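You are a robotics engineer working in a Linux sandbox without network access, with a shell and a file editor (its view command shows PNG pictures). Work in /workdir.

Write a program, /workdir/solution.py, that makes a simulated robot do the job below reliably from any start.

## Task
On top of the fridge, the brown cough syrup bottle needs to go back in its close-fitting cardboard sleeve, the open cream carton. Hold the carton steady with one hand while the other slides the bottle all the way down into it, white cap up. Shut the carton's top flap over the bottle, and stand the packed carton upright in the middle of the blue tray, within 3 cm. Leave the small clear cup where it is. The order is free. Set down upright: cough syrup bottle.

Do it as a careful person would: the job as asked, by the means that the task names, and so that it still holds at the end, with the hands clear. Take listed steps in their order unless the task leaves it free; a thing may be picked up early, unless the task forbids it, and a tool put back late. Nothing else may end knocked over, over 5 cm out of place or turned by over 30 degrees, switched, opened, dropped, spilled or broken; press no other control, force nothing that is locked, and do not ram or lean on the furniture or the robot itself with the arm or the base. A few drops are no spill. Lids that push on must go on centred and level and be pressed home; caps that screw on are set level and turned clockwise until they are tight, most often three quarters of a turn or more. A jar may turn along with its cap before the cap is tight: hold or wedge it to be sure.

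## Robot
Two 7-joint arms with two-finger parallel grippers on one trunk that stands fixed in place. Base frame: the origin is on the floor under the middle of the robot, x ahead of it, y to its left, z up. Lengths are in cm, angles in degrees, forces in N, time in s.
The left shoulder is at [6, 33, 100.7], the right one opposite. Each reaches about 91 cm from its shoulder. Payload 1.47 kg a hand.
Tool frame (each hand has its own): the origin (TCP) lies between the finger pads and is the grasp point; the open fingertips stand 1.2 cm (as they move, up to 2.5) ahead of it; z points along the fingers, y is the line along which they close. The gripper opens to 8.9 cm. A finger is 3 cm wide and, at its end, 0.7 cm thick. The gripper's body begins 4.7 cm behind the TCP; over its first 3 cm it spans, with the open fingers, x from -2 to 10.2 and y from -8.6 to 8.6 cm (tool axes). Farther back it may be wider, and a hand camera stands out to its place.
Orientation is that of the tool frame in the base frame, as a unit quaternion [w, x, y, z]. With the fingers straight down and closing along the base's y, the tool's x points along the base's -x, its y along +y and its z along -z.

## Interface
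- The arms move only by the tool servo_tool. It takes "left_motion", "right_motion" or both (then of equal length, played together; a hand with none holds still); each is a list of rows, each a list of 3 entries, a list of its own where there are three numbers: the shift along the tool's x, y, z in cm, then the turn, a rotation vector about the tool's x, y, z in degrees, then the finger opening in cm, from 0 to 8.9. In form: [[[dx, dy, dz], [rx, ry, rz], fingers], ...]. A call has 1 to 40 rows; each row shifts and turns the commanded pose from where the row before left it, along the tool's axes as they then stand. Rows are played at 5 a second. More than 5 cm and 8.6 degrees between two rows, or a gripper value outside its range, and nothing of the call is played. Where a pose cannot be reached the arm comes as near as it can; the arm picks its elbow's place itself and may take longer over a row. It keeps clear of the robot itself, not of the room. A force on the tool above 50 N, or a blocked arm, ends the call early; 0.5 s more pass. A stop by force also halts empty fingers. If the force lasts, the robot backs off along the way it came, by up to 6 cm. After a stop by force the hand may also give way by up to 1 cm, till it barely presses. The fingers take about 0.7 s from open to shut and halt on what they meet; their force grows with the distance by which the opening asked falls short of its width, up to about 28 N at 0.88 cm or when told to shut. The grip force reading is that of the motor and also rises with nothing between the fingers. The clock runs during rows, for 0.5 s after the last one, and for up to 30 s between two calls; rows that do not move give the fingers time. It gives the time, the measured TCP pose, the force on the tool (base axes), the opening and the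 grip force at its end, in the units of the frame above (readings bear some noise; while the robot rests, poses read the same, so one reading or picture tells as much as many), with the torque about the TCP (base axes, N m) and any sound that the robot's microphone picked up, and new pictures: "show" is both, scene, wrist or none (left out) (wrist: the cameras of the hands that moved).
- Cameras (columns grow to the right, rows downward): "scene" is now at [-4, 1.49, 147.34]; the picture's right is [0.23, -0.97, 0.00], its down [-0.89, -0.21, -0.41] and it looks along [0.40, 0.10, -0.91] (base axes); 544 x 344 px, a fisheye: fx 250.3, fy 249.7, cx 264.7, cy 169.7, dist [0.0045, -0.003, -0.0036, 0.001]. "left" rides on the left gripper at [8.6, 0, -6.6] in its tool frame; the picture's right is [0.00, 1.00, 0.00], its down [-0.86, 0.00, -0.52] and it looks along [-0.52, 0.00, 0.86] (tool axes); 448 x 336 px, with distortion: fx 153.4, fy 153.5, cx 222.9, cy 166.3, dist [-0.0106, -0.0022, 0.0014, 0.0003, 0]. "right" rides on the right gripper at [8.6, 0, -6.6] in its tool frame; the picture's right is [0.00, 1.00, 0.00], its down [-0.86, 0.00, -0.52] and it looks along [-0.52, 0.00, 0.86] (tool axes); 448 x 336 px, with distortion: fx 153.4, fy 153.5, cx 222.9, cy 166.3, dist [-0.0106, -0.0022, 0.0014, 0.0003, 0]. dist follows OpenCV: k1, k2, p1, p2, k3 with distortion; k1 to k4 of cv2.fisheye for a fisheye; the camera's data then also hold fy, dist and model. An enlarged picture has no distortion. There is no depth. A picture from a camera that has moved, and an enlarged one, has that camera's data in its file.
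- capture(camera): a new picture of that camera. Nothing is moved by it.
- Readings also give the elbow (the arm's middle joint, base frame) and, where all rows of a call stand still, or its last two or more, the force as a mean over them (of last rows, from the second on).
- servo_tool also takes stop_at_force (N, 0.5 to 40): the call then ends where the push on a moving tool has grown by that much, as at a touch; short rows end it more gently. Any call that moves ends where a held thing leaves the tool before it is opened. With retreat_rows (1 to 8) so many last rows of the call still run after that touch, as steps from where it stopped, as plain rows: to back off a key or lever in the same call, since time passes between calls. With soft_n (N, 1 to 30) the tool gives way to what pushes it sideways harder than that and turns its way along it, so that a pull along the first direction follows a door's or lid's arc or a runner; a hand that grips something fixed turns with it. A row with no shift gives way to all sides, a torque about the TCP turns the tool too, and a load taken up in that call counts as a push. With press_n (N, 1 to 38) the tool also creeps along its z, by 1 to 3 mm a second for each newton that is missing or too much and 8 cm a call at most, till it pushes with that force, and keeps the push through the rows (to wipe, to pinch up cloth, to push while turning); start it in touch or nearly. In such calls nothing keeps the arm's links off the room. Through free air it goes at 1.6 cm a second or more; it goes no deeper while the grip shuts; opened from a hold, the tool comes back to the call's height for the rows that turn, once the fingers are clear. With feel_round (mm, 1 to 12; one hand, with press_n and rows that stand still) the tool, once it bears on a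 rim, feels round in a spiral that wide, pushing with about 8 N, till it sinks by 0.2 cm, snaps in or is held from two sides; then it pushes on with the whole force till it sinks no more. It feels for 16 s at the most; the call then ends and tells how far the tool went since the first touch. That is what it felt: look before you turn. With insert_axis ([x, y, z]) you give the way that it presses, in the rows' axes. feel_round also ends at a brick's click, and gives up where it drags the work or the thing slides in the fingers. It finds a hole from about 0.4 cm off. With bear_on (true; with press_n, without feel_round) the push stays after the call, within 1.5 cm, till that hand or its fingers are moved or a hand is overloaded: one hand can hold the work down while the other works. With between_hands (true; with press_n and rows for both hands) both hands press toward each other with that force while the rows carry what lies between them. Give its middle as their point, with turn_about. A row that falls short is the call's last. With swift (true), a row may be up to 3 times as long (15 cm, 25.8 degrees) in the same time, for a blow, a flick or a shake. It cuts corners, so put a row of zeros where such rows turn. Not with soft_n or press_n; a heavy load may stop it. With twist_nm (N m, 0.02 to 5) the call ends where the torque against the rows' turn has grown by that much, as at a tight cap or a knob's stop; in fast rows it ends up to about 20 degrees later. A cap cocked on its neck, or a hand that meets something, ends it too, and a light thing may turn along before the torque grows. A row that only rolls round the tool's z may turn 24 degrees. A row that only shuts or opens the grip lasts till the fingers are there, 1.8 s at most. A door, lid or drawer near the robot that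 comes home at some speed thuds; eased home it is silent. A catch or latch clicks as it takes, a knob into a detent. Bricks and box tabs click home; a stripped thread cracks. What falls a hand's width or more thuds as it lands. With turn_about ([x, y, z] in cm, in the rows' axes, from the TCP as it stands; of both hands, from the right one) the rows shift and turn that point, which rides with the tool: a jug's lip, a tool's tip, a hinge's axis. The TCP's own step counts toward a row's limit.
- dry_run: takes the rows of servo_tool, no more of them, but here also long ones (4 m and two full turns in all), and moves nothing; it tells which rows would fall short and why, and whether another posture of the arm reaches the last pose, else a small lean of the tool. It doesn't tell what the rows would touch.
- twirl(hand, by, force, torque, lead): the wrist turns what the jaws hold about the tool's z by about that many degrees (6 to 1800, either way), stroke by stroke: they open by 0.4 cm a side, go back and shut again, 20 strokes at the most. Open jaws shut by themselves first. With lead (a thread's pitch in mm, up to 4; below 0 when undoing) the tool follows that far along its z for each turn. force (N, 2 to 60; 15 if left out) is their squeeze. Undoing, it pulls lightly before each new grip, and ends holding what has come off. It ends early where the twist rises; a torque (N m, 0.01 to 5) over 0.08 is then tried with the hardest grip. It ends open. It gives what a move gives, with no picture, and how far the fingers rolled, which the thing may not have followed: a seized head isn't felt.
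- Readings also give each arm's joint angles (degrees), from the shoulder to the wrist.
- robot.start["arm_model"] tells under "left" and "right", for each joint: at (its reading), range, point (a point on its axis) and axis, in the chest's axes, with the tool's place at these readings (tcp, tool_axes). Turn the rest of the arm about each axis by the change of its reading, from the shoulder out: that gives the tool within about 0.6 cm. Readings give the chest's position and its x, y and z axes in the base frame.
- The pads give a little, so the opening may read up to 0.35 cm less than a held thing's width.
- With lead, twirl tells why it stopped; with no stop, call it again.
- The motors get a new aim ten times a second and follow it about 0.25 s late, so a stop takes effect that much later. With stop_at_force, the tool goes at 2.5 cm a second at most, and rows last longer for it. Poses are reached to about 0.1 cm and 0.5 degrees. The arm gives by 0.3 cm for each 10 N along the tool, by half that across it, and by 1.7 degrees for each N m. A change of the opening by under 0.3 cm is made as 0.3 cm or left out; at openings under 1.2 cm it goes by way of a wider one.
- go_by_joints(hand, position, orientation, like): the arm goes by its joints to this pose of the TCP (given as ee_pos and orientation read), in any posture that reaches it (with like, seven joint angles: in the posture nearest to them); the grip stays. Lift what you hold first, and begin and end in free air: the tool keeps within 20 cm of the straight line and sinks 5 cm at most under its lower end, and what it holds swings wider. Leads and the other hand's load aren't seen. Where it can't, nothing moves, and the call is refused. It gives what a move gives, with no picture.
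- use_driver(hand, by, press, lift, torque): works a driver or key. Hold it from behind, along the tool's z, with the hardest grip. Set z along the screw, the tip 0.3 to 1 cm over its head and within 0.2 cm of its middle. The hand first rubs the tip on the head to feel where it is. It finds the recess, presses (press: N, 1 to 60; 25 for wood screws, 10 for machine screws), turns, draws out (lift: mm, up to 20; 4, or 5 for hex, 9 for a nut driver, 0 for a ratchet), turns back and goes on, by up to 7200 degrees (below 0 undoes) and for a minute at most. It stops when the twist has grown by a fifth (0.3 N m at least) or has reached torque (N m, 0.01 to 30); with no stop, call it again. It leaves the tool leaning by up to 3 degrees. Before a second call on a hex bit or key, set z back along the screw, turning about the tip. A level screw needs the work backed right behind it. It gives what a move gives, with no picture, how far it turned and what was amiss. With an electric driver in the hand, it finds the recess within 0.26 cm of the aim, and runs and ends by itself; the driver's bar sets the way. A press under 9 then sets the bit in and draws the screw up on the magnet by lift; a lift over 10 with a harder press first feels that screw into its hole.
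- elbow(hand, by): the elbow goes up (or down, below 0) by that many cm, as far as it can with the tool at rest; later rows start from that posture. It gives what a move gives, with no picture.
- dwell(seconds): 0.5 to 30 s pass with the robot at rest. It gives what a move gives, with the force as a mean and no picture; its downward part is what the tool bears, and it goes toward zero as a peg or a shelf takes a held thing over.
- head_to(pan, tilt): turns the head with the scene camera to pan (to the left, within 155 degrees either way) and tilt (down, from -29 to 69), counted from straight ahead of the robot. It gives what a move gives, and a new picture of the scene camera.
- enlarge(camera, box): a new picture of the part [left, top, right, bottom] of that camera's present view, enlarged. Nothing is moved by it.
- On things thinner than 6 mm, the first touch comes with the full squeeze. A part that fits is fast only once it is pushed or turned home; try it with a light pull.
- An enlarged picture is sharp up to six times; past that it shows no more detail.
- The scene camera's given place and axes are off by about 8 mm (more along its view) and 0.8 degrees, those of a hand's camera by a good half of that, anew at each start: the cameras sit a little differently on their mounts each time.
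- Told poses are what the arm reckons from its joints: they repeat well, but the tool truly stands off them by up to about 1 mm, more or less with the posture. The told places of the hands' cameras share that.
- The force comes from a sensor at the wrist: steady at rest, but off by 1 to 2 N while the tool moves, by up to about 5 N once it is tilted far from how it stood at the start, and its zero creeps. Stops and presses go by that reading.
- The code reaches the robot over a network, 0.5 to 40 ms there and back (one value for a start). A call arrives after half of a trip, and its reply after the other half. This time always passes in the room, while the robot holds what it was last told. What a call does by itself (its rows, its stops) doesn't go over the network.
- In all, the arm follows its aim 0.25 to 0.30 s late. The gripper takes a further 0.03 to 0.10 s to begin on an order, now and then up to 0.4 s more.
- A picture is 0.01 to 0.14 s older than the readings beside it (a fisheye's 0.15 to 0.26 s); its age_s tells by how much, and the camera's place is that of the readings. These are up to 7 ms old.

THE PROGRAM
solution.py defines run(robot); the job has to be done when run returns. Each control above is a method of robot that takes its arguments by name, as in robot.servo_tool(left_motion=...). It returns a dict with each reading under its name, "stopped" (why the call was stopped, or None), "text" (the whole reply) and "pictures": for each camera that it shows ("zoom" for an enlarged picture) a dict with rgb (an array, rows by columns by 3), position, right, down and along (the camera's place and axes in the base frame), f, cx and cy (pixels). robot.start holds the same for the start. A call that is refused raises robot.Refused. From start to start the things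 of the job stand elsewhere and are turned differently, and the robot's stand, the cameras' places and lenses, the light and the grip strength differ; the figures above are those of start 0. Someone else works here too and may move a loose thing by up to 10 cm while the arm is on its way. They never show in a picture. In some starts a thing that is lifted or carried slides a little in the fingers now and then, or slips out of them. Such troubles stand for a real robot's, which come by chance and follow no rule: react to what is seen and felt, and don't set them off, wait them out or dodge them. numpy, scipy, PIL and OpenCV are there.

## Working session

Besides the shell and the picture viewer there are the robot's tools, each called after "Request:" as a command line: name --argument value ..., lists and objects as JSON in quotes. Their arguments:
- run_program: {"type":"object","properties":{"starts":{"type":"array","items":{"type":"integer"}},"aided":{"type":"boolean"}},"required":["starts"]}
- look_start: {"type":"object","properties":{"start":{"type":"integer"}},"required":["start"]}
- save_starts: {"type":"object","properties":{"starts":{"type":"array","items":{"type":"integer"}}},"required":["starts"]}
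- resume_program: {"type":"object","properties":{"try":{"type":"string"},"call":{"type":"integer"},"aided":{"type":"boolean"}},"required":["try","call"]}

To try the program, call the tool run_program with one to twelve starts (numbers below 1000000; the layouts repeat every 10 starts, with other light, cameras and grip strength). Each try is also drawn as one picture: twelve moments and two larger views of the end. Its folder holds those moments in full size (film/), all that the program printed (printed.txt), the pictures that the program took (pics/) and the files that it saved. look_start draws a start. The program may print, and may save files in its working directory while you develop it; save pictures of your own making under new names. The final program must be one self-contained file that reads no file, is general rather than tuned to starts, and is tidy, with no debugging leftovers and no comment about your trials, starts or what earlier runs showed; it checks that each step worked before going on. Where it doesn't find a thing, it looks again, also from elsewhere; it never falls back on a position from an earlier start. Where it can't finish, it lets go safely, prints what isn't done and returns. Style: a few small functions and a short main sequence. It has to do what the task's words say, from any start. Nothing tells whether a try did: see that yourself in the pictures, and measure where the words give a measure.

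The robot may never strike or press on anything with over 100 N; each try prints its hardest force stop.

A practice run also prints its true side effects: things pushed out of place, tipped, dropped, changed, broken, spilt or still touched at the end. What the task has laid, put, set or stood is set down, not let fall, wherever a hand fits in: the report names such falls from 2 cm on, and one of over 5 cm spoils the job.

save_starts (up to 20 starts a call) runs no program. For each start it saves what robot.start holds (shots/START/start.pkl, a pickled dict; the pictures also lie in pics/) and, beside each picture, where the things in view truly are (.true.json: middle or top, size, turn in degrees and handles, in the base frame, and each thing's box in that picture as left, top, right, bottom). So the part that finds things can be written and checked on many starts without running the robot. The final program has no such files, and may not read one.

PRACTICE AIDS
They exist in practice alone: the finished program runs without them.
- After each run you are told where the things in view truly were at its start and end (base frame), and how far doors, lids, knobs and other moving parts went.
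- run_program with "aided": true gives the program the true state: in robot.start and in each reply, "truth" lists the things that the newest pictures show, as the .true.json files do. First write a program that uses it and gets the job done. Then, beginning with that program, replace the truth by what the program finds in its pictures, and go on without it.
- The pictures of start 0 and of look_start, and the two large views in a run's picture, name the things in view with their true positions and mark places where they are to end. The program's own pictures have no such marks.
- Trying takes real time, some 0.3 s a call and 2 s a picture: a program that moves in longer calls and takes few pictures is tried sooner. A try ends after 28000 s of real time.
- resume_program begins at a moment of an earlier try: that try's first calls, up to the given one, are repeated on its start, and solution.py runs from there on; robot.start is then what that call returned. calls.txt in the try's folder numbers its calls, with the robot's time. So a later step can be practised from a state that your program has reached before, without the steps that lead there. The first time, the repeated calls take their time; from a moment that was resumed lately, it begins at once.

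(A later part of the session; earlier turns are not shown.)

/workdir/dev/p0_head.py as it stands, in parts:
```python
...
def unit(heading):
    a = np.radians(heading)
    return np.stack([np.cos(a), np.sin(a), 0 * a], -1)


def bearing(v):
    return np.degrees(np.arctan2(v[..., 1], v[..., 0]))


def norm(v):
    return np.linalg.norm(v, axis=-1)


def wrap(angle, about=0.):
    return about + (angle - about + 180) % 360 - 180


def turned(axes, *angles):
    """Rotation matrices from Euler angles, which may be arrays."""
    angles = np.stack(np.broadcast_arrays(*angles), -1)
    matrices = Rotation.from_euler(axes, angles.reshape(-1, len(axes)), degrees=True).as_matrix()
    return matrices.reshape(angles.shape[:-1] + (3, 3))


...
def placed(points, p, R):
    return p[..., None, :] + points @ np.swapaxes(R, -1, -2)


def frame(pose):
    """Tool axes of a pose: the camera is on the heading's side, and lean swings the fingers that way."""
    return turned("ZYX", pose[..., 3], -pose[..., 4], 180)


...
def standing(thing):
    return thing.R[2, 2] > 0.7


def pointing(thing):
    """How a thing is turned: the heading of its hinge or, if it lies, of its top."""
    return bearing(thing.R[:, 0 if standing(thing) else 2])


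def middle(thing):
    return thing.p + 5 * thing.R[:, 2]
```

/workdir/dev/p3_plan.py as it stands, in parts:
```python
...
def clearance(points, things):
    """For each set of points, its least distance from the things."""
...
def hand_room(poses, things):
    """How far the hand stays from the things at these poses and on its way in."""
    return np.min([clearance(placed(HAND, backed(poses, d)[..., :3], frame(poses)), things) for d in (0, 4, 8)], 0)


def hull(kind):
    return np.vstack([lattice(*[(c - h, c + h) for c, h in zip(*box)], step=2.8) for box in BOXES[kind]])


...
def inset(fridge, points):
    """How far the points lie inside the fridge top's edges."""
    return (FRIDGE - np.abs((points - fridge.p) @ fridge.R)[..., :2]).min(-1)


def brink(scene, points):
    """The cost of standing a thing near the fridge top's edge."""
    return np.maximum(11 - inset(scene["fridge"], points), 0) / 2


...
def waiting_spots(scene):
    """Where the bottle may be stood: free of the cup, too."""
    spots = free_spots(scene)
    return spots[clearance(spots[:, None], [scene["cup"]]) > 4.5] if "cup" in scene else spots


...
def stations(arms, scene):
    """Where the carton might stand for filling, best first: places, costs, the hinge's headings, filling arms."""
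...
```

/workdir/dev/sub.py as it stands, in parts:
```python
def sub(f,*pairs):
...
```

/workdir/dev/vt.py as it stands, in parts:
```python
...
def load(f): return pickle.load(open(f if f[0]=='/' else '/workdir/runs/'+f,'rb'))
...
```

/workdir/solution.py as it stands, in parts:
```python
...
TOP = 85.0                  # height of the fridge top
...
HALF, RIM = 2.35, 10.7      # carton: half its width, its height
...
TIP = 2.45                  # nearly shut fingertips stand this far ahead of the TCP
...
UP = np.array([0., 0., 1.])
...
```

```bash
cd /workdir/dev; cat p2a_match.py p2_see.py
```

```text
# ---------------------------------------------------------------- models

# Colours as (lightness, yellowness): logarithms against the white of the fridge top.
WHITE, BLUE, BLACK, GREY = (0, 0), (-0.55, -1.8), (-1.5, 0), (-0.2, 0)
CREAM, HONEY, KRAFT, BROWN, SHADE = (-0.1, 0.1), (-0.45, 0.6), (-0.7, 0.45), (-0.9, 0.35), (-0.8, 0.1)


def ring(count, radius, start=0.):
    return radius * unit(start + np.arange(count) * 360 / count)


def rectangle(x, y, rounding=0.):
    arc = np.array([-45, 0, 45] if rounding else [0])
    return np.vstack([(x - rounding, y - rounding, 0) * np.sign(unit(a)) + rounding * unit(a + arc)
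                      for a in (45, 135, 225, 315)])


def lathe(outline, profile):
    """Coloured quads that wrap an outline, given as rows of (scale, height, colour up to there)."""
    rings = [outline * scale + height * UP for scale, height, _ in profile]
    return [([a[i - 1], a[i], b[i], b[i - 1]], row[2])
            for a, b, row in zip(rings, rings[1:], profile[1:]) for i in range(len(outline))]


def panel(a, b, colour):
    """A quad across the carton's width between two points (x, z)."""
    return [([(x, s * HALF, z) for (x, z), s in ((a, -1), (a, 1), (b, 1), (b, -1))], colour)]


def carton_quads(opening):
    """The carton with its brown bands and the honeycomb on its front, its flap open by that angle."""
    front = -HALF - 0.01
    quads = lathe(rectangle(HALF, HALF), [(0, 0, None), (1, 0, CREAM), (1, RIM - 0.62, CREAM), (1, RIM, BROWN),
                                          (0.98, RIM, SHADE), (0.98, 0.3, SHADE), (0, 0.3, SHADE)])
    quads += panel((front, RIM - 1.17), (front, RIM), BROWN)
    for cell in np.vstack([ring(6, 1.6), [0, 0, 0]]):
        corners = np.roll(cell + ring(6, 0.83, 30), 1, 1) + [front, 0, 6.62]
        quads += [(corners[:4], HONEY), (corners[[3, 4, 5, 0]], HONEY)]
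    hinge, along = np.array([HALF, RIM + 0.05]), unit(180 - opening)[:2]
    outward, tip = np.array([along[1], -along[0]]), hinge + 2 * HALF * along
    quads += panel(hinge, tip, CREAM) + panel(tip - 0.1 * along, tip - 0.1 * along - 1.2 * outward, CREAM)
    return quads + panel(*[hinge + 0.01 * outward + (HALF + s) * along for s in (-0.67, 0.67)], BROWN)


MODELS = {
    "shut": carton_quads(0),
    "bottle": lathe(ring(24, 1), [(0, 0, None), (1.4, 0, BROWN), (1.7, 0.2, BROWN), (1.87, 0.6, BROWN),
                                  (1.87, 1.5, BROWN), (RADIUS, 2.15, KRAFT), (RADIUS, 5.8, GREY), (RADIUS, 6, BROWN),
                                  (1.7, 6.8, BROWN), (1.1, 8.1, BROWN), (CAP, 8.1, GREY), (CAP, TALL, GREY),
                                  (0, TALL, GREY)]),
    "cup": lathe(ring(16, 1), [(1.55, 0, None), (2.05, 4.2, GREY), (0, 4.2, GREY)]),
    "tray": lathe(rectangle(*TRAY, 1.2),
                  [(0.945, 0, None), (0.945, 4.5, BLUE), (1, 4.5, BLUE), (1, 5, BLUE), (0, 5, BLUE)]),
    "fridge": [(rectangle(*FRIDGE), WHITE), (rectangle(2.4, 27) - [FRIDGE[0] + 3.9, 0, 0], WHITE)],    # top, door
    "fingers": [(np.add(quad, [0, y, 0]), BLACK) for y in (-4.24, 4.24)
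                for quad, _ in lathe(rectangle(1.42, 0.38), [(1, -1.5, None), (1, 1.54, BLACK), (0, 1.54, BLACK)])],
}


def model(thing):
    return carton_quads(thing.flap) if thing.kind == "open" else MODELS[thing.kind]


def first_hit(quads, rays):
    """For rays from the origin: the nearest quad, or -1, and its depth in ray lengths."""
    sides = np.cross(quads, np.roll(quads, 1, 1)).swapaxes(0, 1) @ rays.T
    normals = np.cross(quads[:, 2] - quads[:, 0], quads[:, 3] - quads[:, 1])
    depth = np.sum(normals * quads[:, 0], 1)[:, None] / (normals @ rays.T + 1e-12)
    depth[((sides.min(0) < -1e-9) & (sides.max(0) > 1e-9)) | (depth <= 0)] = np.inf
    return np.where(np.isfinite(depth.min(0)), depth.argmin(0), -1), depth.min(0)


def edge_points(quads, eye, spacing):
    """Points along the quads' edges, each with a small step into its quad as the eye sees it."""
    starts, runs = quads.reshape(-1, 3), (np.roll(quads, 1, 1) - quads).reshape(-1, 3)
    ends = np.cumsum(norm(runs))
    marks = np.arange(spacing / 2, ends[-1], spacing)
    side = np.searchsorted(ends, marks)
    points = starts[side] + runs[side] * (1 - (ends[side] - marks) / norm(runs[side]))[:, None]
    across = np.cross(points - eye, runs[side])
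    sense = np.sign(np.sum(across * (quads[side // 4].mean(1) - points), 1))
    return points, across * (0.02 * sense / norm(across))[:, None]


def contours(thing, eye, spacing):
    """The model's edges that show from the eye: points, inward steps and the colour changes on each background."""
    quads, colours = (np.array(column, float) for column in zip(*model(thing)))
    points, inward = edge_points(quads, eye, spacing)
    (inner, near), (outer, far) = (first_hit(quads - eye, points + s * inward - eye) for s in (1, -1))
    beside = np.where(outer[:, None, None] < 0, [WHITE, BLUE, BLACK], colours[outer][:, None])
    changes, ranges = colours[inner][:, None] - beside, norm(points - eye)
    shows = np.flatnonzero(((1 - np.maximum(near, far)) * ranges < 0.2) & (inner >= 0) & changes.any((1, 2)))
    cells = np.round((points - eye) * (np.median(ranges) / spacing / ranges)[:, None]) @ [1e8, 1e4, 1]
    once = shows[np.unique(cells[shows], return_index=True)[1]]
    return points[once], inward[once], changes[once] / (norm(changes[once])[..., None] + 1e-9)


# ---------------------------------------------------------------- seeing

# For each kind: the least score that counts as a find, and the blur (cm) of the search.
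SIGHT = {"open": (10.5, 0.4), "shut": (10.5, 0.4), "bottle": (5.5, 0.4), "cup": (3.2, 0.4), "tray": (17, 1)}
FLAPS = (125, 130, 135, 141, 150, 165, 108, 90)
WORKSPACE = lattice((32, 98), (-30, 35), (TOP, TOP + 12), step=33)


def best(fits):
    return max(fits, key=lambda fit: fit.score)


class View:
    """A picture without distortion, which rates how well a model's edges lie on its own."""

    def __init__(self, picture, offset=0.):
        self.eye, self.f = np.add(picture["position"], offset), float(picture["f"])
        self.axes = np.array([picture["right"], picture["down"], picture["along"]])
        self.centre = float(picture["cx"]), float(picture["cy"])
        red, green, blue = np.log(picture["rgb"] + 25.).transpose(2, 0, 1)
        self.colours = np.dstack([(red + green + blue) / 3, (red + green) / 2 - blue]).astype("f4")
        self.free, self.slopes = np.ones(red.shape, "f4"), {}

    def edges(self, sigma):
        """Colour gradients at a blur of sigma pixels, scaled so that faint edges count nearly like strong ones."""
        if sigma not in self.slopes:
            slope = np.dstack(np.gradient(cv2.GaussianBlur(self.colours, None, sigma), axis=(1, 0))) * 2.5 * sigma
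            size = norm(slope) + 1e-6
            crest = cv2.dilate(size, np.ones((2 * sigma + 1,) * 2))
            self.slopes[sigma] = slope * (self.free / size * np.cbrt(size / (crest + 0.03)))[..., None]
        return self.slopes[sigma]

    def hide(self, thing):
        """Blank a thing that has been found, so that it is not taken for another."""
        corners = self.project(np.vstack([quad for quad, _ in model(thing)]), thing.p, thing.R)
        outline = cv2.convexHull(np.column_stack(corners).astype("i4"))
        cv2.fillConvexPoly(self.free, outline, 0)
        cv2.polylines(self.free, [outline], True, 0, 5)
        self.slopes = {}

    def project(self, points, p, R):
        """The columns and the rows at which a thing's points show, for one pose of it or for many."""
        local = np.float32((p - self.eye) @ self.axes.T)[..., None] + np.float32(self.axes @ R @ points.T)
        x, y, z = np.moveaxis(local, -2, 0)
        scale = self.f / np.maximum(z, 0.5)
        return self.centre[0] + x * scale, self.centre[1] + y * scale

    def rate(self, thing, p, R, blur):
        """For poses near the thing's own: how many cm of its edges are found beyond chance."""
        spacing = max(1.5 * blur, 0.4)
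        points, inward, changes = contours(thing, (self.eye - thing.p) @ thing.R, spacing)
        here, aside = (np.column_stack(self.project(x, thing.p, thing.R)) for x in (points, points + inward))
        across = (aside - here) / (norm(aside - here)[:, None] + 1e-9)
        wanted = (across[:, None, :, None] * changes[:, :, None, :]).reshape(-1, 3, 4)
        sigma = max(1, round(blur * self.f / norm(middle(thing) - self.eye)))
        found = cv2.remap(self.edges(sigma), *self.project(points, p, R), cv2.INTER_LINEAR)
        agree = (wanted.astype("f4") @ found.transpose(1, 2, 0)).max(1)
        inside = ((here > 0) & (here < self.colours.shape[1::-1])).all(1)
        return (agree * agree * agree - 0.2)[inside].sum(0) * spacing

    def refine(self, thing, doubt, blurs):
        """Climb to the best pose nearby. doubt holds the spread in shift (cm) and in turn (degrees)."""
        rng, cover = np.random.default_rng(0), np.diag(np.square(doubt))
        for blur in np.repeat(blurs, 3):
            steps = rng.multivariate_normal(np.zeros(6), cover, 300)
            R = Rotation.from_rotvec(steps[:, 3:], degrees=True).as_matrix() @ thing.R
            p = middle(thing) + steps[:, :3] - 5 * R[:, :, 2]
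            scores = self.rate(thing, p, R, blur)
            elite = np.argsort(-scores)[:25]
            cover = 1.3 * np.cov(steps[elite].T) + 0.15 * cover
            thing = thing._replace(p=p[elite].mean(0), R=Rotation.from_matrix(R[elite]).mean().as_matrix())
        return Fit(thing, scores.max())

    def locate(self, guesses, reach, blur, height=0., tilt=0., turn=5.):
        """The best fit within reach of the guesses. height, tilt and turn tell how far these may be off."""
        shifts, rough = lattice((-reach, reach), (-reach, reach), (0, 0), step=1.5 * blur), []
        for guess in guesses:
            scores = self.rate(guess, guess.p + shifts, guess.R, blur)
            rough.append(Fit(guess._replace(p=guess.p + shifts[scores.argmax()]), scores.max()))
        doubt, blurs = [1.2 * blur, 1.2 * blur, height, tilt, tilt, turn], blur * np.array([0.8, 0.5, 0.3])
        return best(self.refine(fit.thing, doubt, blurs) for fit in sorted(rough, key=lambda fit: fit.score)[-6:])


def ways(kinds, spots, upright=True):
    """The ways in which a thing may stand, or lie, with its middle over each of the spots."""
    found = []
    for kind in kinds:
        alike_after = {"bottle": 1, "cup": 1, "tray": 180}.get(kind, 360)
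        yaws = range(0, alike_after, 15) if upright else np.arange(0, 360, 7.5)
        rolls = [0] if upright or kind == "bottle" else [0, 90, 180, 270]
        rest = 5 if upright else RADIUS if kind == "bottle" else HALF
        for spot, yaw, roll in product(spots, yaws, rolls):
            R = turned("ZYZ", yaw, 0 if upright else 90, roll)
            found.append(Thing(kind, np.r_[spot[:2], TOP + rest] - 5 * R[:, 2], R))
    return found


def spun(thing, angles):
    """The thing turned about the vertical through its middle by each of the angles."""
    return [thing._replace(p=middle(thing) - 5 * R[:, 2], R=R) for R in turned("Z", np.array(angles)) @ thing.R]


def hinged(view, carton, kinds, blur):
    """The carton's best fit with its hinge on each of its four sides, beginning with the supposed one."""
    flaps = [(kind, flap) for kind in kinds for flap in (FLAPS if kind == "open" else [0])]
    return [view.locate([Thing(kind, carton.p, R, flap) for kind, flap in flaps], 1, blur)
            for R in carton.R @ turned("Z", np.arange(0, 360, 90))]


def find(view, kinds, fridge, lenient):
    """Search the whole fridge top for a thing; if it is not plainly standing, also lying, as the first kind."""
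    least, blur = SIGHT[kinds[0]]
    cells = fridge.p + lattice((-16.5, 16.5), (-16.5, 16.5), (0, 0), step=16.5)
    fit = view.locate(ways(kinds, cells), 8.5, blur)
    if fit.score < 1.5 * least and kinds[0] not in ("tray", "cup"):
        fit = best([fit, view.locate(ways(kinds[:1], cells, upright=False), 8.5, blur)])
    if "open" in kinds:
        fit = best(hinged(view, fit.thing, kinds if standing(fit.thing) else kinds[:1], blur))
    return fit.thing if fit.score > (0.6 if lenient else 1) * least else None


class Eyes:
    """The cameras, each with the offset by which it is found to sit beside its given place."""

    def __init__(self, robot, arms):
        self.robot, self.arms = robot, arms
        self.offsets = {"scene": [], "left": [], "right": []}
        self.last_seen = {}     # the cup, for when it is hidden
        self.close_up = {}      # what a hand's camera has seen better than the head's
        self.missed = set()     # what the last survey did not find, and may be half hidden
        robot.head_to(pan=0, tilt=45)

    def zoom(self, camera, points):
        """An enlarged picture of the part of the view that holds the points."""
        whole = self.robot.capture(camera=camera)["pictures"][camera]
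        local = (points - whole["position"]) @ np.transpose([whole["right"], whole["down"], whole["along"]])
        off = norm(local[:, :2])[:, None] + 1e-9
        angle = np.minimum(np.arctan2(off, local[:, 2:]), 1.3)
        at = whole["f"] * local[:, :2] / off * (angle if camera == "scene" else np.tan(angle))
        at = np.clip(at + [whole["cx"], whole["cy"]], 0, whole["rgb"].shape[1::-1]).astype(int)
        return self.robot.enlarge(camera=camera, box=at.min(0).tolist() + at.max(0).tolist())["pictures"]["zoom"]

    def by_hand(self, arm, points):
        """A view from the hand's camera, whose true place follows from where the open fingers show."""
        fingers = Thing("fingers", arm.pose[:3], arm.R)
        jaws = placed(lattice((-2, 2), (-5, 5), (0, 0)), fingers.p, fingers.R)
        picture = self.zoom(arm.side, np.vstack([points, jaws]))
        if arm.fingers == WIDE:
            seen = View(picture).refine(fingers, [0.45, 0.45, 0.45, 0, 0, 0], [0.4, 0.25, 0.12, 0.06]).thing
            self.offsets[arm.side].append((fingers.p - seen.p) @ arm.R)
        return View(picture, arm.R @ np.median(self.offsets[arm.side], 0))

    def survey(self, filled):
        """Everything on the fridge top, by the head camera and, where that is not enough, by the hands'."""
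        wanted = {"carton": ["shut", "open"]} if filled else {"carton": ["open"], "bottle": ["bottle"]}
        wanted.update(tray=["tray"], cup=["cup"])
        view = View(self.zoom("scene", WORKSPACE), sum(self.offsets["scene"]))
        guesses = [Thing("fridge", np.array([x, 0, TOP]), np.eye(3)) for x in (56, 66, 76)]
        scene = {"fridge": view.locate(guesses, 9, 0.7, turn=1.5).thing, **self.close_up}
        self.gather(scene, wanted, view)
        for arm in self.arms[::-1]:
            if not self.offsets["scene"] or wanted.keys() - scene.keys():
                arm.go(arm.lookout)
                view = self.by_hand(arm, WORKSPACE)
                arm.park()
                scene = self.aligned(scene, view)
                self.gather(scene, wanted, view)
        self.last_seen, self.close_up = {"cup": scene.get("cup")}, {}
        self.missed = wanted.keys() - scene.keys() - {"cup"}
        if lacking := self.missed - {"bottle"}:
            raise Trouble(f"the {min(lacking)} is not to be seen")
        return scene

    def gather(self, scene, wanted, view):
        """Add to the scene those of the wanted things that this view shows."""
        for name, kinds in wanted.items():
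            thing = scene.get(name) or find(view, kinds, scene["fridge"], name in self.missed)
            if thing := thing or self.last_seen.get(name):
                scene[name] = thing
                view.hide(thing)

    def aligned(self, scene, view):
        """The scene shifted to where a hand's camera has it, which also tells the head camera's offset."""
        things = [thing for thing in scene.values() if thing.kind in SIGHT]
        fits = [view.locate([thing], 4.5, SIGHT[thing.kind][1]) for thing in things]
        shifts = [fit.thing.p - thing.p for thing, fit in zip(things, fits) if fit.score > SIGHT[thing.kind][0]]
        if not shifts:
            return scene
        self.offsets["scene"].append(np.median(shifts, 0) * [1, 1, 0])
        return {name: thing._replace(p=thing.p + self.offsets["scene"][-1]) for name, thing in scene.items()}

    def inspect(self, arm, thing):
        """Find a thing again from close by."""
        least, blur = SIGHT[thing.kind]
        size, reach, angles = (22, 11, range(-45, 46, 15)) if thing.kind == "tray" else (8, 3.5, (-10, 0, 10))
        view = self.by_hand(arm, middle(thing) + lattice((-size, size), (-size, size), (-5, 7), step=size))
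        fit = view.locate(spun(thing, angles), reach, 0.75 * blur)
        if thing.kind == "open":
            fit, *others = hinged(view, fit.thing, ["open"], 0.75 * blur)
            if best(others).score > max(fit.score + 3, least):
                self.close_up = {"carton": best(others).thing}
                raise Trouble("the flap is on another side than it seemed")
        if fit.score < 0.7 * least:
            raise Trouble("a thing is no longer where it was seen")
        return fit.thing

    def at_mouth(self, holder, thing, tilt):
        """A fine fit, by the holding hand's camera, of its carton or of the bottle's foot over that."""
        view = self.by_hand(holder, holder.pose[:3] + lattice((-4, 4), (-4, 4), (2, 10), step=8))
        guesses = [thing._replace(p=thing.p + z * UP) for z in (-0.9, -0.6, -0.3, 0, 0.3)]
        fit = view.locate(guesses, 0.8, 0.11, height=0.15, tilt=tilt, turn=2 * tilt)
        return fit.thing if fit.score > 2.5 else thing
```

```bash
cd /workdir/dev; cat p3_plan.py
```

```text
# ---------------------------------------------------------------- planning

# Solid parts as boxes, (middle, half sizes) in the thing's own axes.
BODY = ((0, 0, RIM / 2), (HALF, HALF, RIM / 2))
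BOXES = {
    "shut": [BODY],
    "open": [BODY, ((3.1, 0, 11.7), (0.7, HALF, 1)), ((4.4, 0, 14), (0.7, HALF, 1.3))],
    "bottle": [((0, 0, TALL / 2), (RADIUS, RADIUS, TALL / 2))],
    "cup": [((0, 0, 2.1), (2.4, 2.4, 2.4))],
    "tray": [((s * 9.1, 0, 2.5), (0.7, TRAY[1], 2.6)) for s in (-1, 1)]
    + [((0, s * 14.6, 2.5), (TRAY[0], 0.7, 2.6)) for s in (-1, 1)],
    "holder": [((-15, 0, 7), (11, 8.6, 9))],
    "fridge": [((FRIDGE[0] + 22, 0, 0), (20, 90, 90)), ((0, -FRIDGE[1] - 32, 0), (36, 30, 5))],  # wall, counter
}
# A hand as slabs of points: ranges along its x, y (mirrored) and z.
SLABS = [((-1.5, 1.5), (3.8, 4.6), (-1, 2)), ((-1.6, 1.6), (3.8, 6), (-3.5, -2)), ((-1.9, 1.9), (0, 8), (-8, -4.7)),
         ((-3.6, 3.6), (0, 5), (-15, -10)), ((7, 10.2), (0, 1.7), (-9, -5.3)), ((-4.5, 4.5), (0, 4.5), (-29, -18))]
HAND = np.vstack([lattice(*slab, step=3) * [1, s, 1] for slab in SLABS for s in (-1, 1)])
# Grips on a standing thing, best first: places (height, way past its axis) and leans.
# At a lean between those given, the hand's camera would see only the bottle's cap.
GRIPS = {"bottle": ([(6, 0), (10.1, 0)], [0, 50, 65]),
         "shut": ([(7.4, 0), (8.4, 0)], [20, 35, 0, 50, 65]),
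         "open": ([(9.6, 0), (11.1, 0), (7.6, 0), (6, 0), (8.3, -2.2), (11.5, 1)], [0, 20, 35, 50, 65])}


def clearance(points, things):
    """For each set of points, its least distance from the things."""
    least = np.full(points.shape[:-2], 9.)
    for thing in things:
        local = (points - thing.p) @ thing.R
        for centre, half in BOXES[thing.kind]:
            gap = np.linalg.norm(np.maximum(np.abs(local - centre) - half, 0), axis=-1)
            least = np.minimum(least, gap.min(-1))
    return least


def hand_room(poses, things):
    """How far the hand stays from the things at these poses and on its way in."""
    return np.min([clearance(placed(HAND, backed(poses, d)[..., :3], frame(poses)), things) for d in (0, 4, 8)], 0)


def hull(kind):
    return np.vstack([lattice(*[(c - h, c + h) for c, h in zip(*box)], step=2.8) for box in BOXES[kind]])


def strain(arm, poses):
    """How awkward the poses are for the arm; 100 or more is out of its reach or has failed too often."""
    z = frame(poses)[..., 2]
    flange = poses[..., :3] - 24.7 * z - arm.shoulder
    along = np.sum(flange * z, -1)
    wrist = np.hypot(along, np.linalg.norm(flange - along[..., None] * z, axis=-1) - 7.6)
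    twist = np.abs(wrap(poses[..., 3] - bearing(poses[..., :3] - arm.shoulder)))
    askew = np.abs(poses[..., 4]) * np.sin(np.radians(np.minimum(np.where(poses[..., 4] < 0, 180 - twist, twist), 90)))
    repeats = sum(np.linalg.norm((poses - grip) / [1, 1, 1, 10, 10], axis=-1) < 2 for grip in arm.tried)
    return (twist / 90 + askew / 12 + np.maximum(wrist - 56, 0) / 2 + np.maximum(30 - wrist, 0) / 2 + 2 * repeats
            + 100 * ((wrist > 63) | (twist > 165) | (repeats > 3)))


def inset(fridge, points):
    """How far the points lie inside the fridge top's edges."""
    return (FRIDGE - np.abs((points - fridge.p) @ fridge.R)[..., :2]).min(-1)


def brink(scene, points):
    """The cost of standing a thing near the fridge top's edge."""
    return np.maximum(11 - inset(scene["fridge"], points), 0) / 2


def others_than(name, scene):
    return {key: thing for key, thing in scene.items() if key != name}


def free_spots(scene):
    """Points of the fridge top that lie neither near its edges nor in the tray."""
    fridge, tray = scene["fridge"], scene["tray"]
    spots = fridge.p + lattice((6 - FRIDGE[0], 6), (6 - FRIDGE[1], FRIDGE[1] - 6), (0, 0), step=2.5) @ fridge.R.T
    return spots[(np.abs((spots - tray.p) @ tray.R)[:, :2] - TRAY).max(1) > 3.3]


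def holding_pose(p, heading):
    """From the carton's front, low and almost level, which leaves its top free for the other hand."""
    tcp = p - 1.8 * unit(heading) + 4 * UP
    return np.concatenate([tcp, np.stack([heading, 70 + 0 * heading], -1)], -1)


def above(p, height, heading):
    """The upright pose whose fingertips are at that height over the point."""
    return np.concatenate([p + (height + TIP) * UP, np.stack(np.broadcast_arrays(heading + 0 * p[..., 0], 0), -1)], -1)


def within_reach(filler, carton_p, heading, bottle_p, margin=0.):
    """Whether the filling hand can take a bottle there without meeting the holding arm or the carton."""
    away = bottle_p - carton_p
    beside = filler.sign * np.sum(away * unit(heading + 90), -1) - margin
    ahead = np.sum(away * unit(heading), -1)
    outward = bearing(bottle_p - filler.shoulder)
    return ((beside > 12.5 - np.maximum(ahead, 0)) & (np.linalg.norm(away, axis=-1) > 12 + margin)
            & (strain(filler, above(bottle_p + margin * unit(outward), 21, outward)) < 100))


def waiting_spots(scene):
    """Where the bottle may be stood: free of the cup, too."""
    spots = free_spots(scene)
    return spots[clearance(spots[:, None], [scene["cup"]]) > 4.5] if "cup" in scene else spots


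def station_cost(holder, filler, scene, p, heading, slack=0.):
    """How well the carton can be held and filled there; 100 or more is not at all."""
    fixed = [thing for name, thing in scene.items() if name not in ("carton", "bottle")]
    hold, edge, away = holding_pose(p, heading), inset(scene["fridge"], p), p - holder.shoulder
    room = np.minimum(hand_room(hold, fixed), clearance(placed(hull("open"), p, turned("Z", heading)), fixed))
    reach = strain(filler, above(p, 22.5 - 2 * slack, heading)) + strain(filler, above(p + (10 - 2 * slack) * unit(heading), 17, heading))
    cramped = (np.linalg.norm(away[..., :2], axis=-1) < 51 - 4 * slack) | (np.abs(wrap(heading - bearing(away))) > 68)
    ready = within_reach(filler, p, heading, scene["bottle"].p, 1.5 - 1.5 * slack) if "bottle" in scene else np.True_
    choice = within_reach(filler, p[..., None, :], heading[..., None], waiting_spots(scene), 3.5 - 1.5 * slack).sum(-1)
    return (strain(holder, hold) + reach / 1.9 + 100 * (reach > 99) + np.maximum(4 - room, 0) * 2 + brink(scene, p)
            + ~ready * (4 + 100 * (choice < 3)) + 3 * (holder.sign > 0)
            + 100 * (cramped | (room < 2.4 - 1.2 * slack) | (edge < 3.5)))


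def stations(arms, scene):
    """Where the carton might stand for filling, best first: places, costs, the hinge's headings, filling arms."""
    p = np.repeat(free_spots(scene), 9, 0)
    for slack in (0, 0.6):
        found = []
        for holder, filler in (arms, arms[::-1]):
            heading = bearing(p - holder.shoulder) + np.resize(np.arange(-60, 61, 15), len(p))
            cost = station_cost(holder, filler, scene, p, heading, slack)
            found += [(p[i], cost[i], heading[i], filler) for i in np.flatnonzero(cost < 100)]
        if found:
            return [np.array(column) for column in zip(*sorted(found, key=lambda station: station[1]))]
    raise Trouble("there is no room to fill the carton")


def bottle_ready(filler, scene, p, heading):
    bottle = scene.get("bottle")
    return not bottle or (standing(bottle) and within_reach(filler, p, heading, bottle.p))


def bottle_places(filler, scene, p, heading):
    """Where the bottle may wait for a carton there, with costs."""
    spots = waiting_spots(scene)
    margins = np.sum([within_reach(filler, p, heading, spots, margin) for margin in (1, 2, 3)], 0)
    return spots[margins > 0], (brink(scene, spots) + 3 * (3 - margins))[margins > 0]


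def lying_places(arms, scene, name, spots, costs):
    """Where and how a lying thing may be laid so that a hand can then stand it up: places, costs, headings."""
    spots, tops = np.repeat(spots, 7, 0), np.resize(np.arange(90, 271, 30), 7 * len(spots))
    poses = np.c_[spots + 3.7 * UP + unit(tops), tops, np.full(len(tops), -30)]
    room = hand_room(poses, others_than(name, scene).values())
    costs = np.repeat(costs, 7) + np.min([strain(arm, poses) for arm in arms], 0) + 100 * (room < 2)
    return spots, costs, tops


def roles(arms, scene):
    """The holding and the filling arm, if the carton can be filled as it stands."""
    carton = scene["carton"]
    for holder, filler in (arms, arms[::-1]):
        cost = station_cost(holder, filler, scene, carton.p, bearing(carton.R[:, 0]), 1)
        if carton.kind == "open" and standing(carton) and cost < 100:
            return holder, filler
    return None, None


def grips(thing, stand_up):
    """Poses that take the thing, each with the lean at which it is put down again and a cost."""
    axis = thing.R[:, 2]
    if standing(thing):
        headings = bearing(thing.R[:, 0]) + np.arange(0, 360, 30 if thing.kind == "bottle" else 90)
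        places, leans = GRIPS[thing.kind]
        options = [(place, heading, lean, lean, places.index(place) + abs(lean - leans[0]) / 25)
                   for place, lean, heading in product(places, leans, headings)]
    elif stand_up:
        options = [((6, 0), bearing(axis), lean, lean + 90, 3 + lean / 10) for lean in (-30, -20, -10)]
    else:
        options = [((height, 0), bearing(s * axis), lean, lean, lean / 25 + abs(height - 5))
                   for height, lean in ((5, 0), (5, 20), (5, 35), (5, 50), (5, 62), (0.5, 0), (9.6, 0)) for s in (-1, 1)]
    for (height, past), heading, lean, final, cost in options:
        pose = np.r_[thing.p + height * axis + past * unit(heading), heading, lean]
        lowest = placed(HAND + [0, 0, 0.4], pose[:3], frame(pose))[:, 2].min()
        pose = shifted(pose, max(0., TOP + 0.9 - lowest) * UP)
        if hand_room(pose, [thing]) > 0.55:
            yield pose, final, cost


def way_in(grip):
    return raised(backed(grip, 8)), backed(grip, 8), backed(grip, 4.5), grip


def in_hand(thing, pose):
    return thing._replace(p=(thing.p - pose[:3]) @ frame(pose), R=frame(pose).T @ thing.R)


def drops(arm, load, lean, spots, headings):
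    """Hand poses that put the load on the spots. Headings, if given, are its hinge's or, lying, its top's."""
    level = frame(np.array([0, 0, 0, 0, lean]))
    if headings is None:
        turns = np.array([-50, -25, 0, 25, 50]) + 180 * (lean < 0)
        headings = (bearing(spots - arm.shoulder)[:, None] + turns).ravel()
        spots = np.repeat(spots, len(turns), 0)
    else:
        headings = headings - bearing(pointing(load._replace(R=level @ load.R)))
    poses = np.c_[spots, headings, np.full(len(spots), lean)]
    poses[:, :2] -= (frame(poses) @ middle(load))[:, :2]
    poses[:, 2] -= (placed(hull(load.kind), load.p, load.R) @ level[2]).min()
    return facing(arm, poses)


def route(load, start, end, others):
    """The lowest way, straight or bent, on which hand and load stay clear even if the load slides to the fingertips."""
    body, side = placed(hull(load.kind), load.p, load.R), unit(bearing(end - start) + 90)
    upward = frame(end)[2]
    slide = load.p @ upward + RIM - min(upward @ [x, 0, TIP] for x in (-1.5, 1.5)) if upward @ load.R[:, 2] > 0.7 else 4.5
    for lift, bend in product((5, 7, 9, 12, 16.5, 21), (0, 4, -4, 8, -8, 14, -14)):
        way = shifted(np.array([start, shifted((start + end) / 2, bend * side), end]), lift * UP)
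        path = np.linspace(way[:2], way[1:], 14).reshape(-1, 5)
        hand, carried = (placed(points, path[:, :3], frame(path)) for points in (HAND, body))
        cloud = np.concatenate([hand, carried, carried - (slide - 0.5) * UP], 1)
        over_top = bend == 0 or inset(others["fridge"], way[1, :3]) > 4
        if over_top and clearance(cloud, others.values()).min() > 1.2 and carried[..., 2].min() > TOP + 4.5:
            return way
    return None


def pairings(arm, thing, others, spots, costs, headings, stand_up):
    """The arm's best ways to take the thing and put it on one of the spots: (cost, grip pose, end pose)."""
    for grip, lean, cost in grips(thing, stand_up):
        grip, room = facing(arm, grip), hand_room(grip, others)
        cost += max(strain(arm, grip), strain(arm, backed(grip, 8))) + max(3 - room, 0) * 2
        if cost > 99 or room < 0.6:
            continue
        load = in_hand(thing, grip)
        ends = drops(arm, load, lean, spots, headings)
        total = cost + np.repeat(costs, len(ends) // len(spots)) + strain(arm, shifted(ends, 8 * UP))
        order = np.argsort(total)[:150]
        ends, total = ends[order], total[order]
        cloud = placed(placed(hull(thing.kind), load.p, load.R), ends[:, :3], frame(ends))
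        room = np.minimum(hand_room(ends, others), clearance(cloud, others))
        total += np.maximum(4 - room, 0) * 2 + 100 * (room < 1.3)
        yield from [(total[i], grip, ends[i]) for i in np.argsort(total)[:2] if total[i] < 100]


def plan_move(arms, scene, name, spots, costs, headings=None, stand_up=True):
    """The best way to take a thing to one of the spots, or None."""
    thing, others = scene[name], others_than(name, scene)
    options = [(*option, arm) for arm in arms if len(spots)
               for option in pairings(arm, thing, others.values(), spots, costs, headings, stand_up)]
    plans = []
    for cost, grip, end, arm in sorted(options, key=lambda option: option[0])[:24]:
        way = route(in_hand(thing, grip), grip, end, others)
        if way is not None:
            plans.append((cost + (way[0, 2] - grip[2]) / 3, arm, grip, way, end))
    for _, arm, grip, way, end in sorted(plans, key=lambda plan: plan[0]):
        if arm.can(*way_in(grip), *way, end, backed(end, 7)):
            return Plan(name, arm, grip, way, end)
    return None


def wishes(arms, scene):
    """The moves that would bring the job on, best first, as arguments for plan_move."""
    carton, spots = scene["carton"], free_spots(scene)
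    central = np.linalg.norm(spots - [52, 0, TOP], axis=1) / 5
    holder, filler = roles(arms, scene)
    name = "bottle" if "bottle" in scene and not standing(scene["bottle"]) else "carton"
    if not standing(scene[name]):
        handy = np.linalg.norm(spots - middle(scene[name]), axis=1) / 5 + central / 2 + brink(scene, spots)
        yield name, spots, handy
        yield name, *lying_places(arms, scene, name, spots, handy), False
    elif carton.kind == "shut":
        yield "carton", scene["tray"].p[None] + 0.3 * UP, [0]
        yield "carton", spots, central
    elif holder:
        name = "bottle"
        yield "bottle", *bottle_places(filler, scene, carton.p, bearing(carton.R[:, 0]))
        yield "bottle", spots, central
    else:
        places, costs, headings, fillers = stations(arms, scene)
        if not bottle_ready(fillers[0], scene, places[0], headings[0]):
            yield "bottle", *bottle_places(fillers[0], scene, places[0], headings[0])
        yield "carton", places, costs, headings
        yield "carton", spots, central
    for other in scene.keys() & {"bottle", "carton"} - {name}:
        crowding = np.maximum(25 - np.linalg.norm(spots - middle(scene[name]), axis=1), 0)
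        if np.linalg.norm(middle(scene[other]) - middle(scene[name])) < 17:
            yield other, spots, crowding + central + brink(scene, spots)


def next_move(arms, scene):
    for wish in wishes(arms, scene):
        if plan := plan_move(arms, scene, *wish):
            return plan
    raise Trouble("no hand can take what has to be moved")
```

```bash
cd /workdir/dev; cat p4_job.py; cat shim_log.py; cat build.sh
```

```text
# ---------------------------------------------------------------- the job

def approach(eyes, arm, thing, grip):
    """Bring the open hand round the thing, steered by the hand's camera. Returns the thing as seen."""
    if not arm.can(*way_in(grip)):
        arm.tried += 4 * [grip]
        raise Trouble(f"the {arm.side} hand cannot get there")
    arm.tried.append(grip)
    arm.go(way_in(grip)[0])
    for leg in range(3):
        seen = eyes.inspect(arm, thing)
        is_round = thing.kind == "bottle" and standing(thing)
        turn = 0. if is_round else wrap(bearing(pointing(seen)) - bearing(pointing(thing)))
        grip = np.r_[middle(seen) + turned("Z", turn) @ (grip[:3] - middle(thing)), grip[3] + turn, grip[4]]
        thing = seen
        if arm.feel(*way_in(grip)[leg:leg + 2], step=1):
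            raise Trouble("the hand met something on its way in")
    return thing


def move(eyes, scene, plan):
    """Carry a thing as planned and set it down by touch."""
    name, arm, grip, way, end = plan
    approach(eyes, arm, scene[name], grip)
    if name == "bottle":
        arm.close_on(2 * (CAP if (grip[:3] - scene[name].p) @ scene[name].R[:, 2] > 9 else RADIUS), 0)
    else:
        arm.close_on(2 * HALF, 2 * HALF - 0.55)
    arm.go(raised(arm.pose, way[0, 2]), step=1.2)
    arm.go(*way[1:], step=2)
    if np.linalg.norm((end[:3] - scene["tray"].p)[:2]) < 6:
        shift = (eyes.inspect(arm, scene["tray"]).p - scene["tray"].p) * [1, 1, 0]
        end = shifted(end, shift)
        arm.go(shifted(way[2], shift), step=1.2)
    arm.set_down(end[2])


def hold_carton(eyes, holder, carton):
    """Grip the carton where it stands. Returns it, placed by its mouth as that is now seen."""
    carton = approach(eyes, holder, carton, facing(holder, holding_pose(carton.p, bearing(carton.R[:, 0]))))
    holder.close_on(2 * HALF, 2 * HALF - 0.4)
    carton = eyes.at_mouth(holder, carton, tilt=1)
    mouth = carton.p + RIM * carton.R[:, 2]
    return Thing("open", np.r_[mouth[:2], TOP], turned("Z", bearing(carton.R[:, 0])))


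def fetch_bottle(eyes, arm, scene, carton):
    """Take the bottle by its cap, carry it low to the carton's side and only there lift it over the rim."""
    bottle, others = scene["bottle"], {**others_than("bottle", scene), "holder": carton._replace(kind="holder")}
    heading = bearing(carton.R[:, 0])
    poses = facing(arm, above(np.tile(bottle.p, (5, 1)), TALL - PINCH, heading + np.array([0, -30, 30, -60, 60])))
    grip = poses[np.argmax(np.minimum(hand_room(poses, others.values()), 3) - strain(arm, poses))]
    beside = facing(arm, above(carton.p + carton.R @ [1, 10 * arm.sign, 0], TALL - PINCH, heading))
    over = facing(arm, above(carton.p, TALL - PINCH + RIM + 2.2, heading))
    way = route(in_hand(bottle, grip), grip, beside, others)
    if way is None or way[0, 2] > over[2]:
        way = np.array([raised(grip, over[2])])
    approach(eyes, arm, bottle, grip)
    arm.close_on(2 * CAP, 0)
    arm.go(raised(arm.pose, way[0, 2]), step=1.2)
    arm.go(*way[1:], raised(beside, over[2]), over, step=1.6)


def slide_in(eyes, holder, arm, carton):
    """Line the bottle up over the held carton by the holding hand's camera and lower it in."""
    def lower():
        arm.feel(shifted(arm.pose, (TOP + RIM + TIP - 0.4 - arm.pose[2]) * UP))
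        return arm.pose[2] < TOP + RIM + TIP + 0.5

    arm.feel(shifted(arm.pose, -1.4 * UP))
    for _ in range(3):
        foot = eyes.at_mouth(holder, Thing("bottle", arm.pose[:3] - (TIP + TALL - PINCH) * UP, np.eye(3)), tilt=0).p
        miss = carton.p + (RIM + 0.8) * UP - foot
        arm.feel(shifted(arm.pose, miss))
        if np.linalg.norm(miss[:2]) < 0.15:
            break
    if not lower():
        stopped = arm.play([], 2, press_n=5, feel_round=6)
        if stopped or not lower():
            raise Trouble(stopped or "the bottle does not go in")
    arm.grip(3.4)


def press_home(arm, carton):
    """Feel for the cap with shut fingers and push on it. Tells whether the bottle is right down inside."""
    def at(height):
        return facing(arm, above(carton.p, height, bearing(carton.R[:, 0])))

    if np.linalg.norm((arm.pose - at(0))[:2]) > 3:
        arm.go(at(RIM + 9))
    arm.go(at(RIM + 2.5))
    arm.grip(0)
    return arm.feel(at(TALL - 0.6), force=5) and arm.pose[2] - TIP < TOP + RIM + 0.1


def shut_flap(arm, carton):
    """Sweep the flap over from behind with shut fingers and press it down till its tongue is home."""
    def at(along, height):
        return facing(arm, above(carton.p + along * carton.R[:, 0], RIM + height, bearing(carton.R[:, 0])))

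    arm.go(at(0, 6.3), at(8.8, 6.3), at(8.8, 0.8))
    arm.go(at(6.7, 2.4), at(0.7, 2.4), step=0.8)
    if not arm.feel(at(0.7, -0.5)) or arm.pose[2] - TIP > TOP + RIM + 0.5:
        raise Trouble("the flap did not go down flat")


def fill(eyes, scene, holder, filler):
    """Hold the carton and put the bottle in. Returns the carton, and whether the bottle is felt in it."""
    carton = hold_carton(eyes, holder, scene["carton"])
    if "bottle" in scene:
        fetch_bottle(eyes, filler, scene, carton)
        slide_in(eyes, holder, filler, carton)
    return carton, press_home(filler, carton)


def in_tray(scene):
    return scene["carton"].kind == "shut" and standing(scene["carton"]) and np.linalg.norm((scene["carton"].p - scene["tray"].p)[:2]) < 2


def clear_hands(arms):
    for arm in sorted(arms, key=lambda arm: -arm.pose[2]):
        arm.park()


def run(robot):
    arms = Arm(robot, "right"), Arm(robot, "left")
    eyes = Eyes(robot, arms)
    filled = set_down = False
    for _ in range(20):
        try:
            clear_hands(arms)
            scene = eyes.survey(filled)
            carton, (holder, filler) = scene["carton"], roles(arms, scene)
            if set_down and in_tray(scene):
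                print("Done: the packed carton stands in the middle of the tray.")
                return
            set_down = False
            if holder and bottle_ready(filler, scene, carton.p, bearing(carton.R[:, 0])):
                carton, filled = fill(eyes, scene, holder, filler)
                if filled:
                    shut_flap(filler, carton)
            else:
                move(eyes, scene, next_move(arms, scene))
                set_down = carton.kind == "shut"
        except (Trouble, robot.Refused) as trouble:
            print("Looking again:", trouble)
    with suppress(robot.Refused):
        clear_hands(arms)
    print("Not done:", "the shut carton does not stand in the tray." if filled else "the bottle is not in the carton.")


# ======== dev logging
import pickle, time, traceback
np.set_printoptions(precision=2, suppress=True, linewidth=200)
_LOG = open('log.txt', 'w')
def log(*a): _print(*a, file=_LOG, flush=True)
def tstr(t): return f"{t.kind}({middle(t)[0]:.1f},{middle(t)[1]:.1f},{bearing(pointing(t)):.0f}{'' if standing(t) else ' LYING'})"
class Spy:
    def __init__(s, robot): s._r = robot; s.start = robot.start; s.Refused = robot.Refused; s.n = 0; s.truth = None
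    def __getattr__(s, name):
        def call(**kw):
            s.n += 1
            r = getattr(s._r, name)(**kw)
            if name == 'enlarge' and r.get('truth'): s.truth = r['truth']
            who = '<'.join([f.name for f in traceback.extract_stack()[-2::-1] if f.name not in ('go', 'run', 'call', 'play')][:2])
            h = kw.get('hand') or ('left' if 'left_motion' in kw else 'right')
            if name in ('servo_tool', 'go_by_joints'):
                R = Rotation.from_quat(np.roll(r[h + '_orientation'], -1)).as_matrix()
                st = (r['stopped'] or '').replace('the force on the tool changed by as much as was asked', 'TOUCH').split(';')[0].split('): ')[-1]
                ex = {k: v for k, v in r.items() if k == 'heard' or 'out of reach' in k}
                log(f"#{s.n} {r['clock']:.0f}s {who} {h[0]} {np.array(r[h+'_ee_pos'])} h{bearing(R[:,1])+90:.0f} l{np.degrees(np.arctan2(R[2,0],-R[2,2])):.1f} F{r[h+'_force']} w{r[h+'_grip_width']} g{r[h+'_grip_force']} j{np.round(r[h+'_joint angles']).astype(int).tolist()}", st, ex or '')
            if name == 'dry_run' and 'short' in r['text']: log(f"#{s.n} dry", r['text'][:170])
            return r
        return call
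_plan_move = plan_move
def plan_move(arms, scene, name, *a, **k):
    t = time.time(); plan = _plan_move(arms, scene, name, *a, **k)
    log('PLAN', name, plan and (plan.arm.side, plan.grip, plan.end, 'lift', round(float(plan.way[0, 2] - plan.grip[2]), 1), 'bend', round(float(np.linalg.norm(plan.way[1, :2] - plan.way[::2, :2].mean(0))))), f'{time.time()-t:.1f}s'); return plan
_print = print; _SAID = []
def print(*a, **k):
    log('PRINT', *a); t = ' '.join(map(str, a)).replace('Looking again', '?').split('hand): ')[-1][:48]
    if t not in _SAID[-1:] and 'test drop' not in t: _print(t)
    _SAID.append(t)
_SAVED = []
_zoom = Eyes.zoom
def zoom(s, camera, points):
    pic = _zoom(s, camera, points); _SAVED.append(s.robot.n)
    pickle.dump(dict(pic=pic, n=s.robot.n, truth=s.robot.truth), open(f'z{s.robot.n:03d}_{camera}.pkl', 'wb')); return pic
Eyes.zoom = zoom
_locate = View.locate
def locate(s, guesses, reach, blur, *a, **k):
    fit = _locate(s, guesses, reach, blur, *a, **k); who = [f.name for f in traceback.extract_stack()[-2::-1] if f.name[0] != '<'][0]
    if who != 'best': log(f'   z{_SAVED[-1]} {who} {tstr(fit.thing)} {fit.score:.1f}', fit.thing.p if who == 'at_mouth' else '')
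    pickle.dump((s.eye, tuple(fit.thing), float(fit.score), who), open(f'z{_SAVED[-1]:03d}.fits', 'ab')); return fit
View.locate = locate
_survey = Eyes.survey
def survey(s, filled):
    scene = _survey(s, filled); log('SCENE', *[tstr(t) for t in scene.values()], {k: np.median(v, 0) for k, v in s.offsets.items() if v}); return scene
Eyes.survey = survey
_run = run
def run(robot): _run(Spy(robot))
#!/bin/bash
cd /workdir/dev; cat p0_head.py p1_arm.py p2a_match.py p2_see.py p3_plan.py p4_job.py "$@" > ../solution.py; python3 -c "import ast;ast.parse(open('../solution.py').read())"
```

```bash
cd /workdir/dev; cat > /tmp/ed.py <<'EOF'
from sub import sub
sub('p3_plan.py',
("""            gap = np.linalg.norm(np.maximum(np.abs(local - centre) - half, 0), axis=-1)
            least = np.minimum(least, gap.min(-1))
""", """            least = np.minimum(least, norm(np.maximum(np.abs(local - centre) - half, 0)).min(-1))
"""),
(("def strain(arm, poses):", "def inset("), '''def strain(arm, poses):
    """How awkward the poses are for the arm: NEVER if out of its reach, or if they have failed too often."""
    z = frame(poses)[..., 2]
    flange = poses[..., :3] - 24.7 * z - arm.shoulder
    along = np.sum(flange * z, -1)
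    wrist = np.hypot(along, norm(flange - along[..., None] * z) - 7.6)
    twist = np.abs(wrap(poses[..., 3] - bearing(poses[..., :3] - arm.shoulder)))
    sideways = np.minimum(np.where(poses[..., 4] < 0, 180 - twist, twist), 90)
    askew = np.abs(poses[..., 4]) * np.sin(np.radians(sideways))
    repeats = sum(norm((poses - grip) / [1, 1, 1, 10, 10]) < 2 for grip in arm.tried)
    return (twist / 90 + askew / 12 + np.maximum(wrist - 56, 0) / 2 + np.maximum(30 - wrist, 0) / 2 + 2 * repeats
            + NEVER * ((wrist > 63) | (twist > 165) | (repeats > 3)))


'''),
(("def holding_pose(p, heading):", "def waiting_spots("), '''def pose_at(p, heading, lean):
    return np.stack(np.broadcast_arrays(*np.moveaxis(p, -1, 0), heading, lean), -1)


def holding_pose(p, heading):
    """From the carton's front, low and almost level, which leaves its top free for the other hand."""
    return pose_at(p - 1.8 * unit(heading) + 4 * UP, heading, 70)


def above(p, height, heading):
    """The upright pose whose fingertips are at that height over the point."""
    return pose_at(p + (height + TIP) * UP, heading, 0)


def within_reach(filler, carton_p, heading, bottle_p, margin=0.):
    """Whether the filling hand can take a bottle there without meeting the holding arm or the carton."""
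    away = bottle_p - carton_p
    beside = filler.sign * np.sum(away * unit(heading + 90), -1) - margin
    ahead = np.sum(away * unit(heading), -1)
    outward = bearing(bottle_p - filler.shoulder)
    return ((beside > 12.5 - np.maximum(ahead, 0)) & (norm(away) > 12 + margin)
            & (strain(filler, above(bottle_p + margin * unit(outward), 21, outward)) < NEVER))


'''),
(("def station_cost(", "def stations("), '''def station_cost(holder, filler, scene, p, heading, slack=0.):
    """How well the carton can be held and filled there. Slack, up to 1, uses up the margins."""
    fixed = [thing for name, thing in scene.items() if name not in ("carton", "bottle")]
    hold, away = holding_pose(p, heading), p - holder.shoulder
    room = np.minimum(hand_room(hold, fixed), clearance(placed(hull("open"), p, turned("Z", heading)), fixed))
    filling = strain(filler, above(p, 22.5 - 2 * slack, heading))
    shutting = strain(filler, above(p + (10 - 2 * slack) * unit(heading), 17, heading))
    ready = within_reach(filler, p, heading, scene["bottle"].p, 1.5 - 1.5 * slack) if "bottle" in scene else np.True_
    choice = within_reach(filler, p[..., None, :], heading[..., None], waiting_spots(scene), 3.5 - 1.5 * slack).sum(-1)
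    barred = ((norm(away[..., :2]) < 51 - 4 * slack) | (np.abs(wrap(heading - bearing(away))) > 68)
              | (room < 2.4 - 1.2 * slack) | (inset(scene["fridge"], p) < 3.5)
              | (filling + shutting >= NEVER) | (~ready & (choice < 3)))
    return (strain(holder, hold) + (filling + shutting) / 1.9 + np.maximum(4 - room, 0) * 2 + brink(scene, p)
            + 4 * ~ready + 3 * (holder.side == "left") + NEVER * barred)


'''),
("np.flatnonzero(cost < 100)]", "np.flatnonzero(cost < NEVER)]"),
("""    poses = np.c_[spots + 3.7 * UP + unit(tops), tops, np.full(len(tops), -30)]
""", """    poses = pose_at(spots + 3.7 * UP + unit(tops), tops, -30)
"""),
("+ 100 * (room < 2)", "+ NEVER * (room < 2)"),
("carton.p, bearing(carton.R[:, 0]), 1)", "carton.p, pointing(carton), slack=1)"),
("standing(carton) and cost < 100:", "standing(carton) and cost < NEVER:"),
("        headings = bearing(thing.R[:, 0]) + np", "        headings = pointing(thing) + np"),
("""        options = [((height, 0), bearing(s * axis), lean, lean, lean / 25 + abs(height - 5))
                   for height, lean in ((5, 0), (5, 20), (5, 35), (5, 50), (5, 62), (0.5, 0), (9.6, 0)) for s in (-1, 1)]
""", """        options = [((height, 0), bearing(s * axis), lean, lean, lean / 25 + abs(height - 5))
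                   for (height, lean), s in product(LYING_GRIPS, (-1, 1))]
"""),
("""(8.3, -2.2), (11.5, 1)], [0, 20, 35, 50, 65])}
""", """(8.3, -2.2), (11.5, 1)], [0, 20, 35, 50, 65])}
# Grips that keep a thing lying: the way along it, and the lean.
LYING_GRIPS = [(5, 0), (5, 20), (5, 35), (5, 50), (5, 62), (0.5, 0), (9.6, 0)]
"""),
("headings - bearing(pointing(load._replace(R=level @ load.R)))", "headings - pointing(load._replace(R=level @ load.R))"),
("    poses = np.c_[spots, headings, np.full(len(spots), lean)]\n", "    poses = pose_at(spots, headings, lean)\n"),
("""    upward = frame(end)[2]
    slide = load.p @ upward + RIM - min(upward @ [x, 0, TIP] for x in (-1.5, 1.5)) if upward @ load.R[:, 2] > 0.7 else 4.5
""", """    upward = frame(end)[2]
    fingertips = min(upward @ [x, 0, TIP] for x in (-1.5, 1.5))
    slide = load.p @ upward + RIM - fingertips if upward @ load.R[:, 2] > 0.7 else 4.5
"""),
("if cost > 99 or room < 0.6:", "if cost >= NEVER or room < 0.6:"),
("* 2 + 100 * (room < 1.3)", "* 2 + NEVER * (room < 1.3)"),
("if total[i] < 100]", "if total[i] < NEVER]"),
("central = np.linalg.norm(spots - [52, 0, TOP], axis=1) / 5", "central = norm(spots - [52, 0, TOP]) / 5"),
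("handy = np.linalg.norm(spots - middle(scene[name]), axis=1) / 5", "handy = norm(spots - middle(scene[name])) / 5"),
("carton.p, bearing(carton.R[:, 0]))\n        yield \"bottle\", spots", "carton.p, pointing(carton))\n        yield \"bottle\", spots"),
("np.maximum(25 - np.linalg.norm(spots - middle(scene[name]), axis=1), 0)", "np.maximum(25 - norm(spots - middle(scene[name])), 0)"),
("if np.linalg.norm(middle(scene[other])", "if norm(middle(scene[other])"),
)
EOF
cat sub.py; PYTHONPATH=. python3 /tmp/ed.py; grep -n "linalg\|100\|R\[:, 0\]" p3_plan.py
```

```text
def sub(f,*pairs):
    s=open(f).read()
    for a,b in pairs:
        if isinstance(a,tuple): i=s.index(a[0]); j=s.index(a[1],i); s=s[:i]+b+s[j:]
        else:
            assert a in s,(f,a)
            s=s.replace(a,b)
    open(f,'w').write(s)
```

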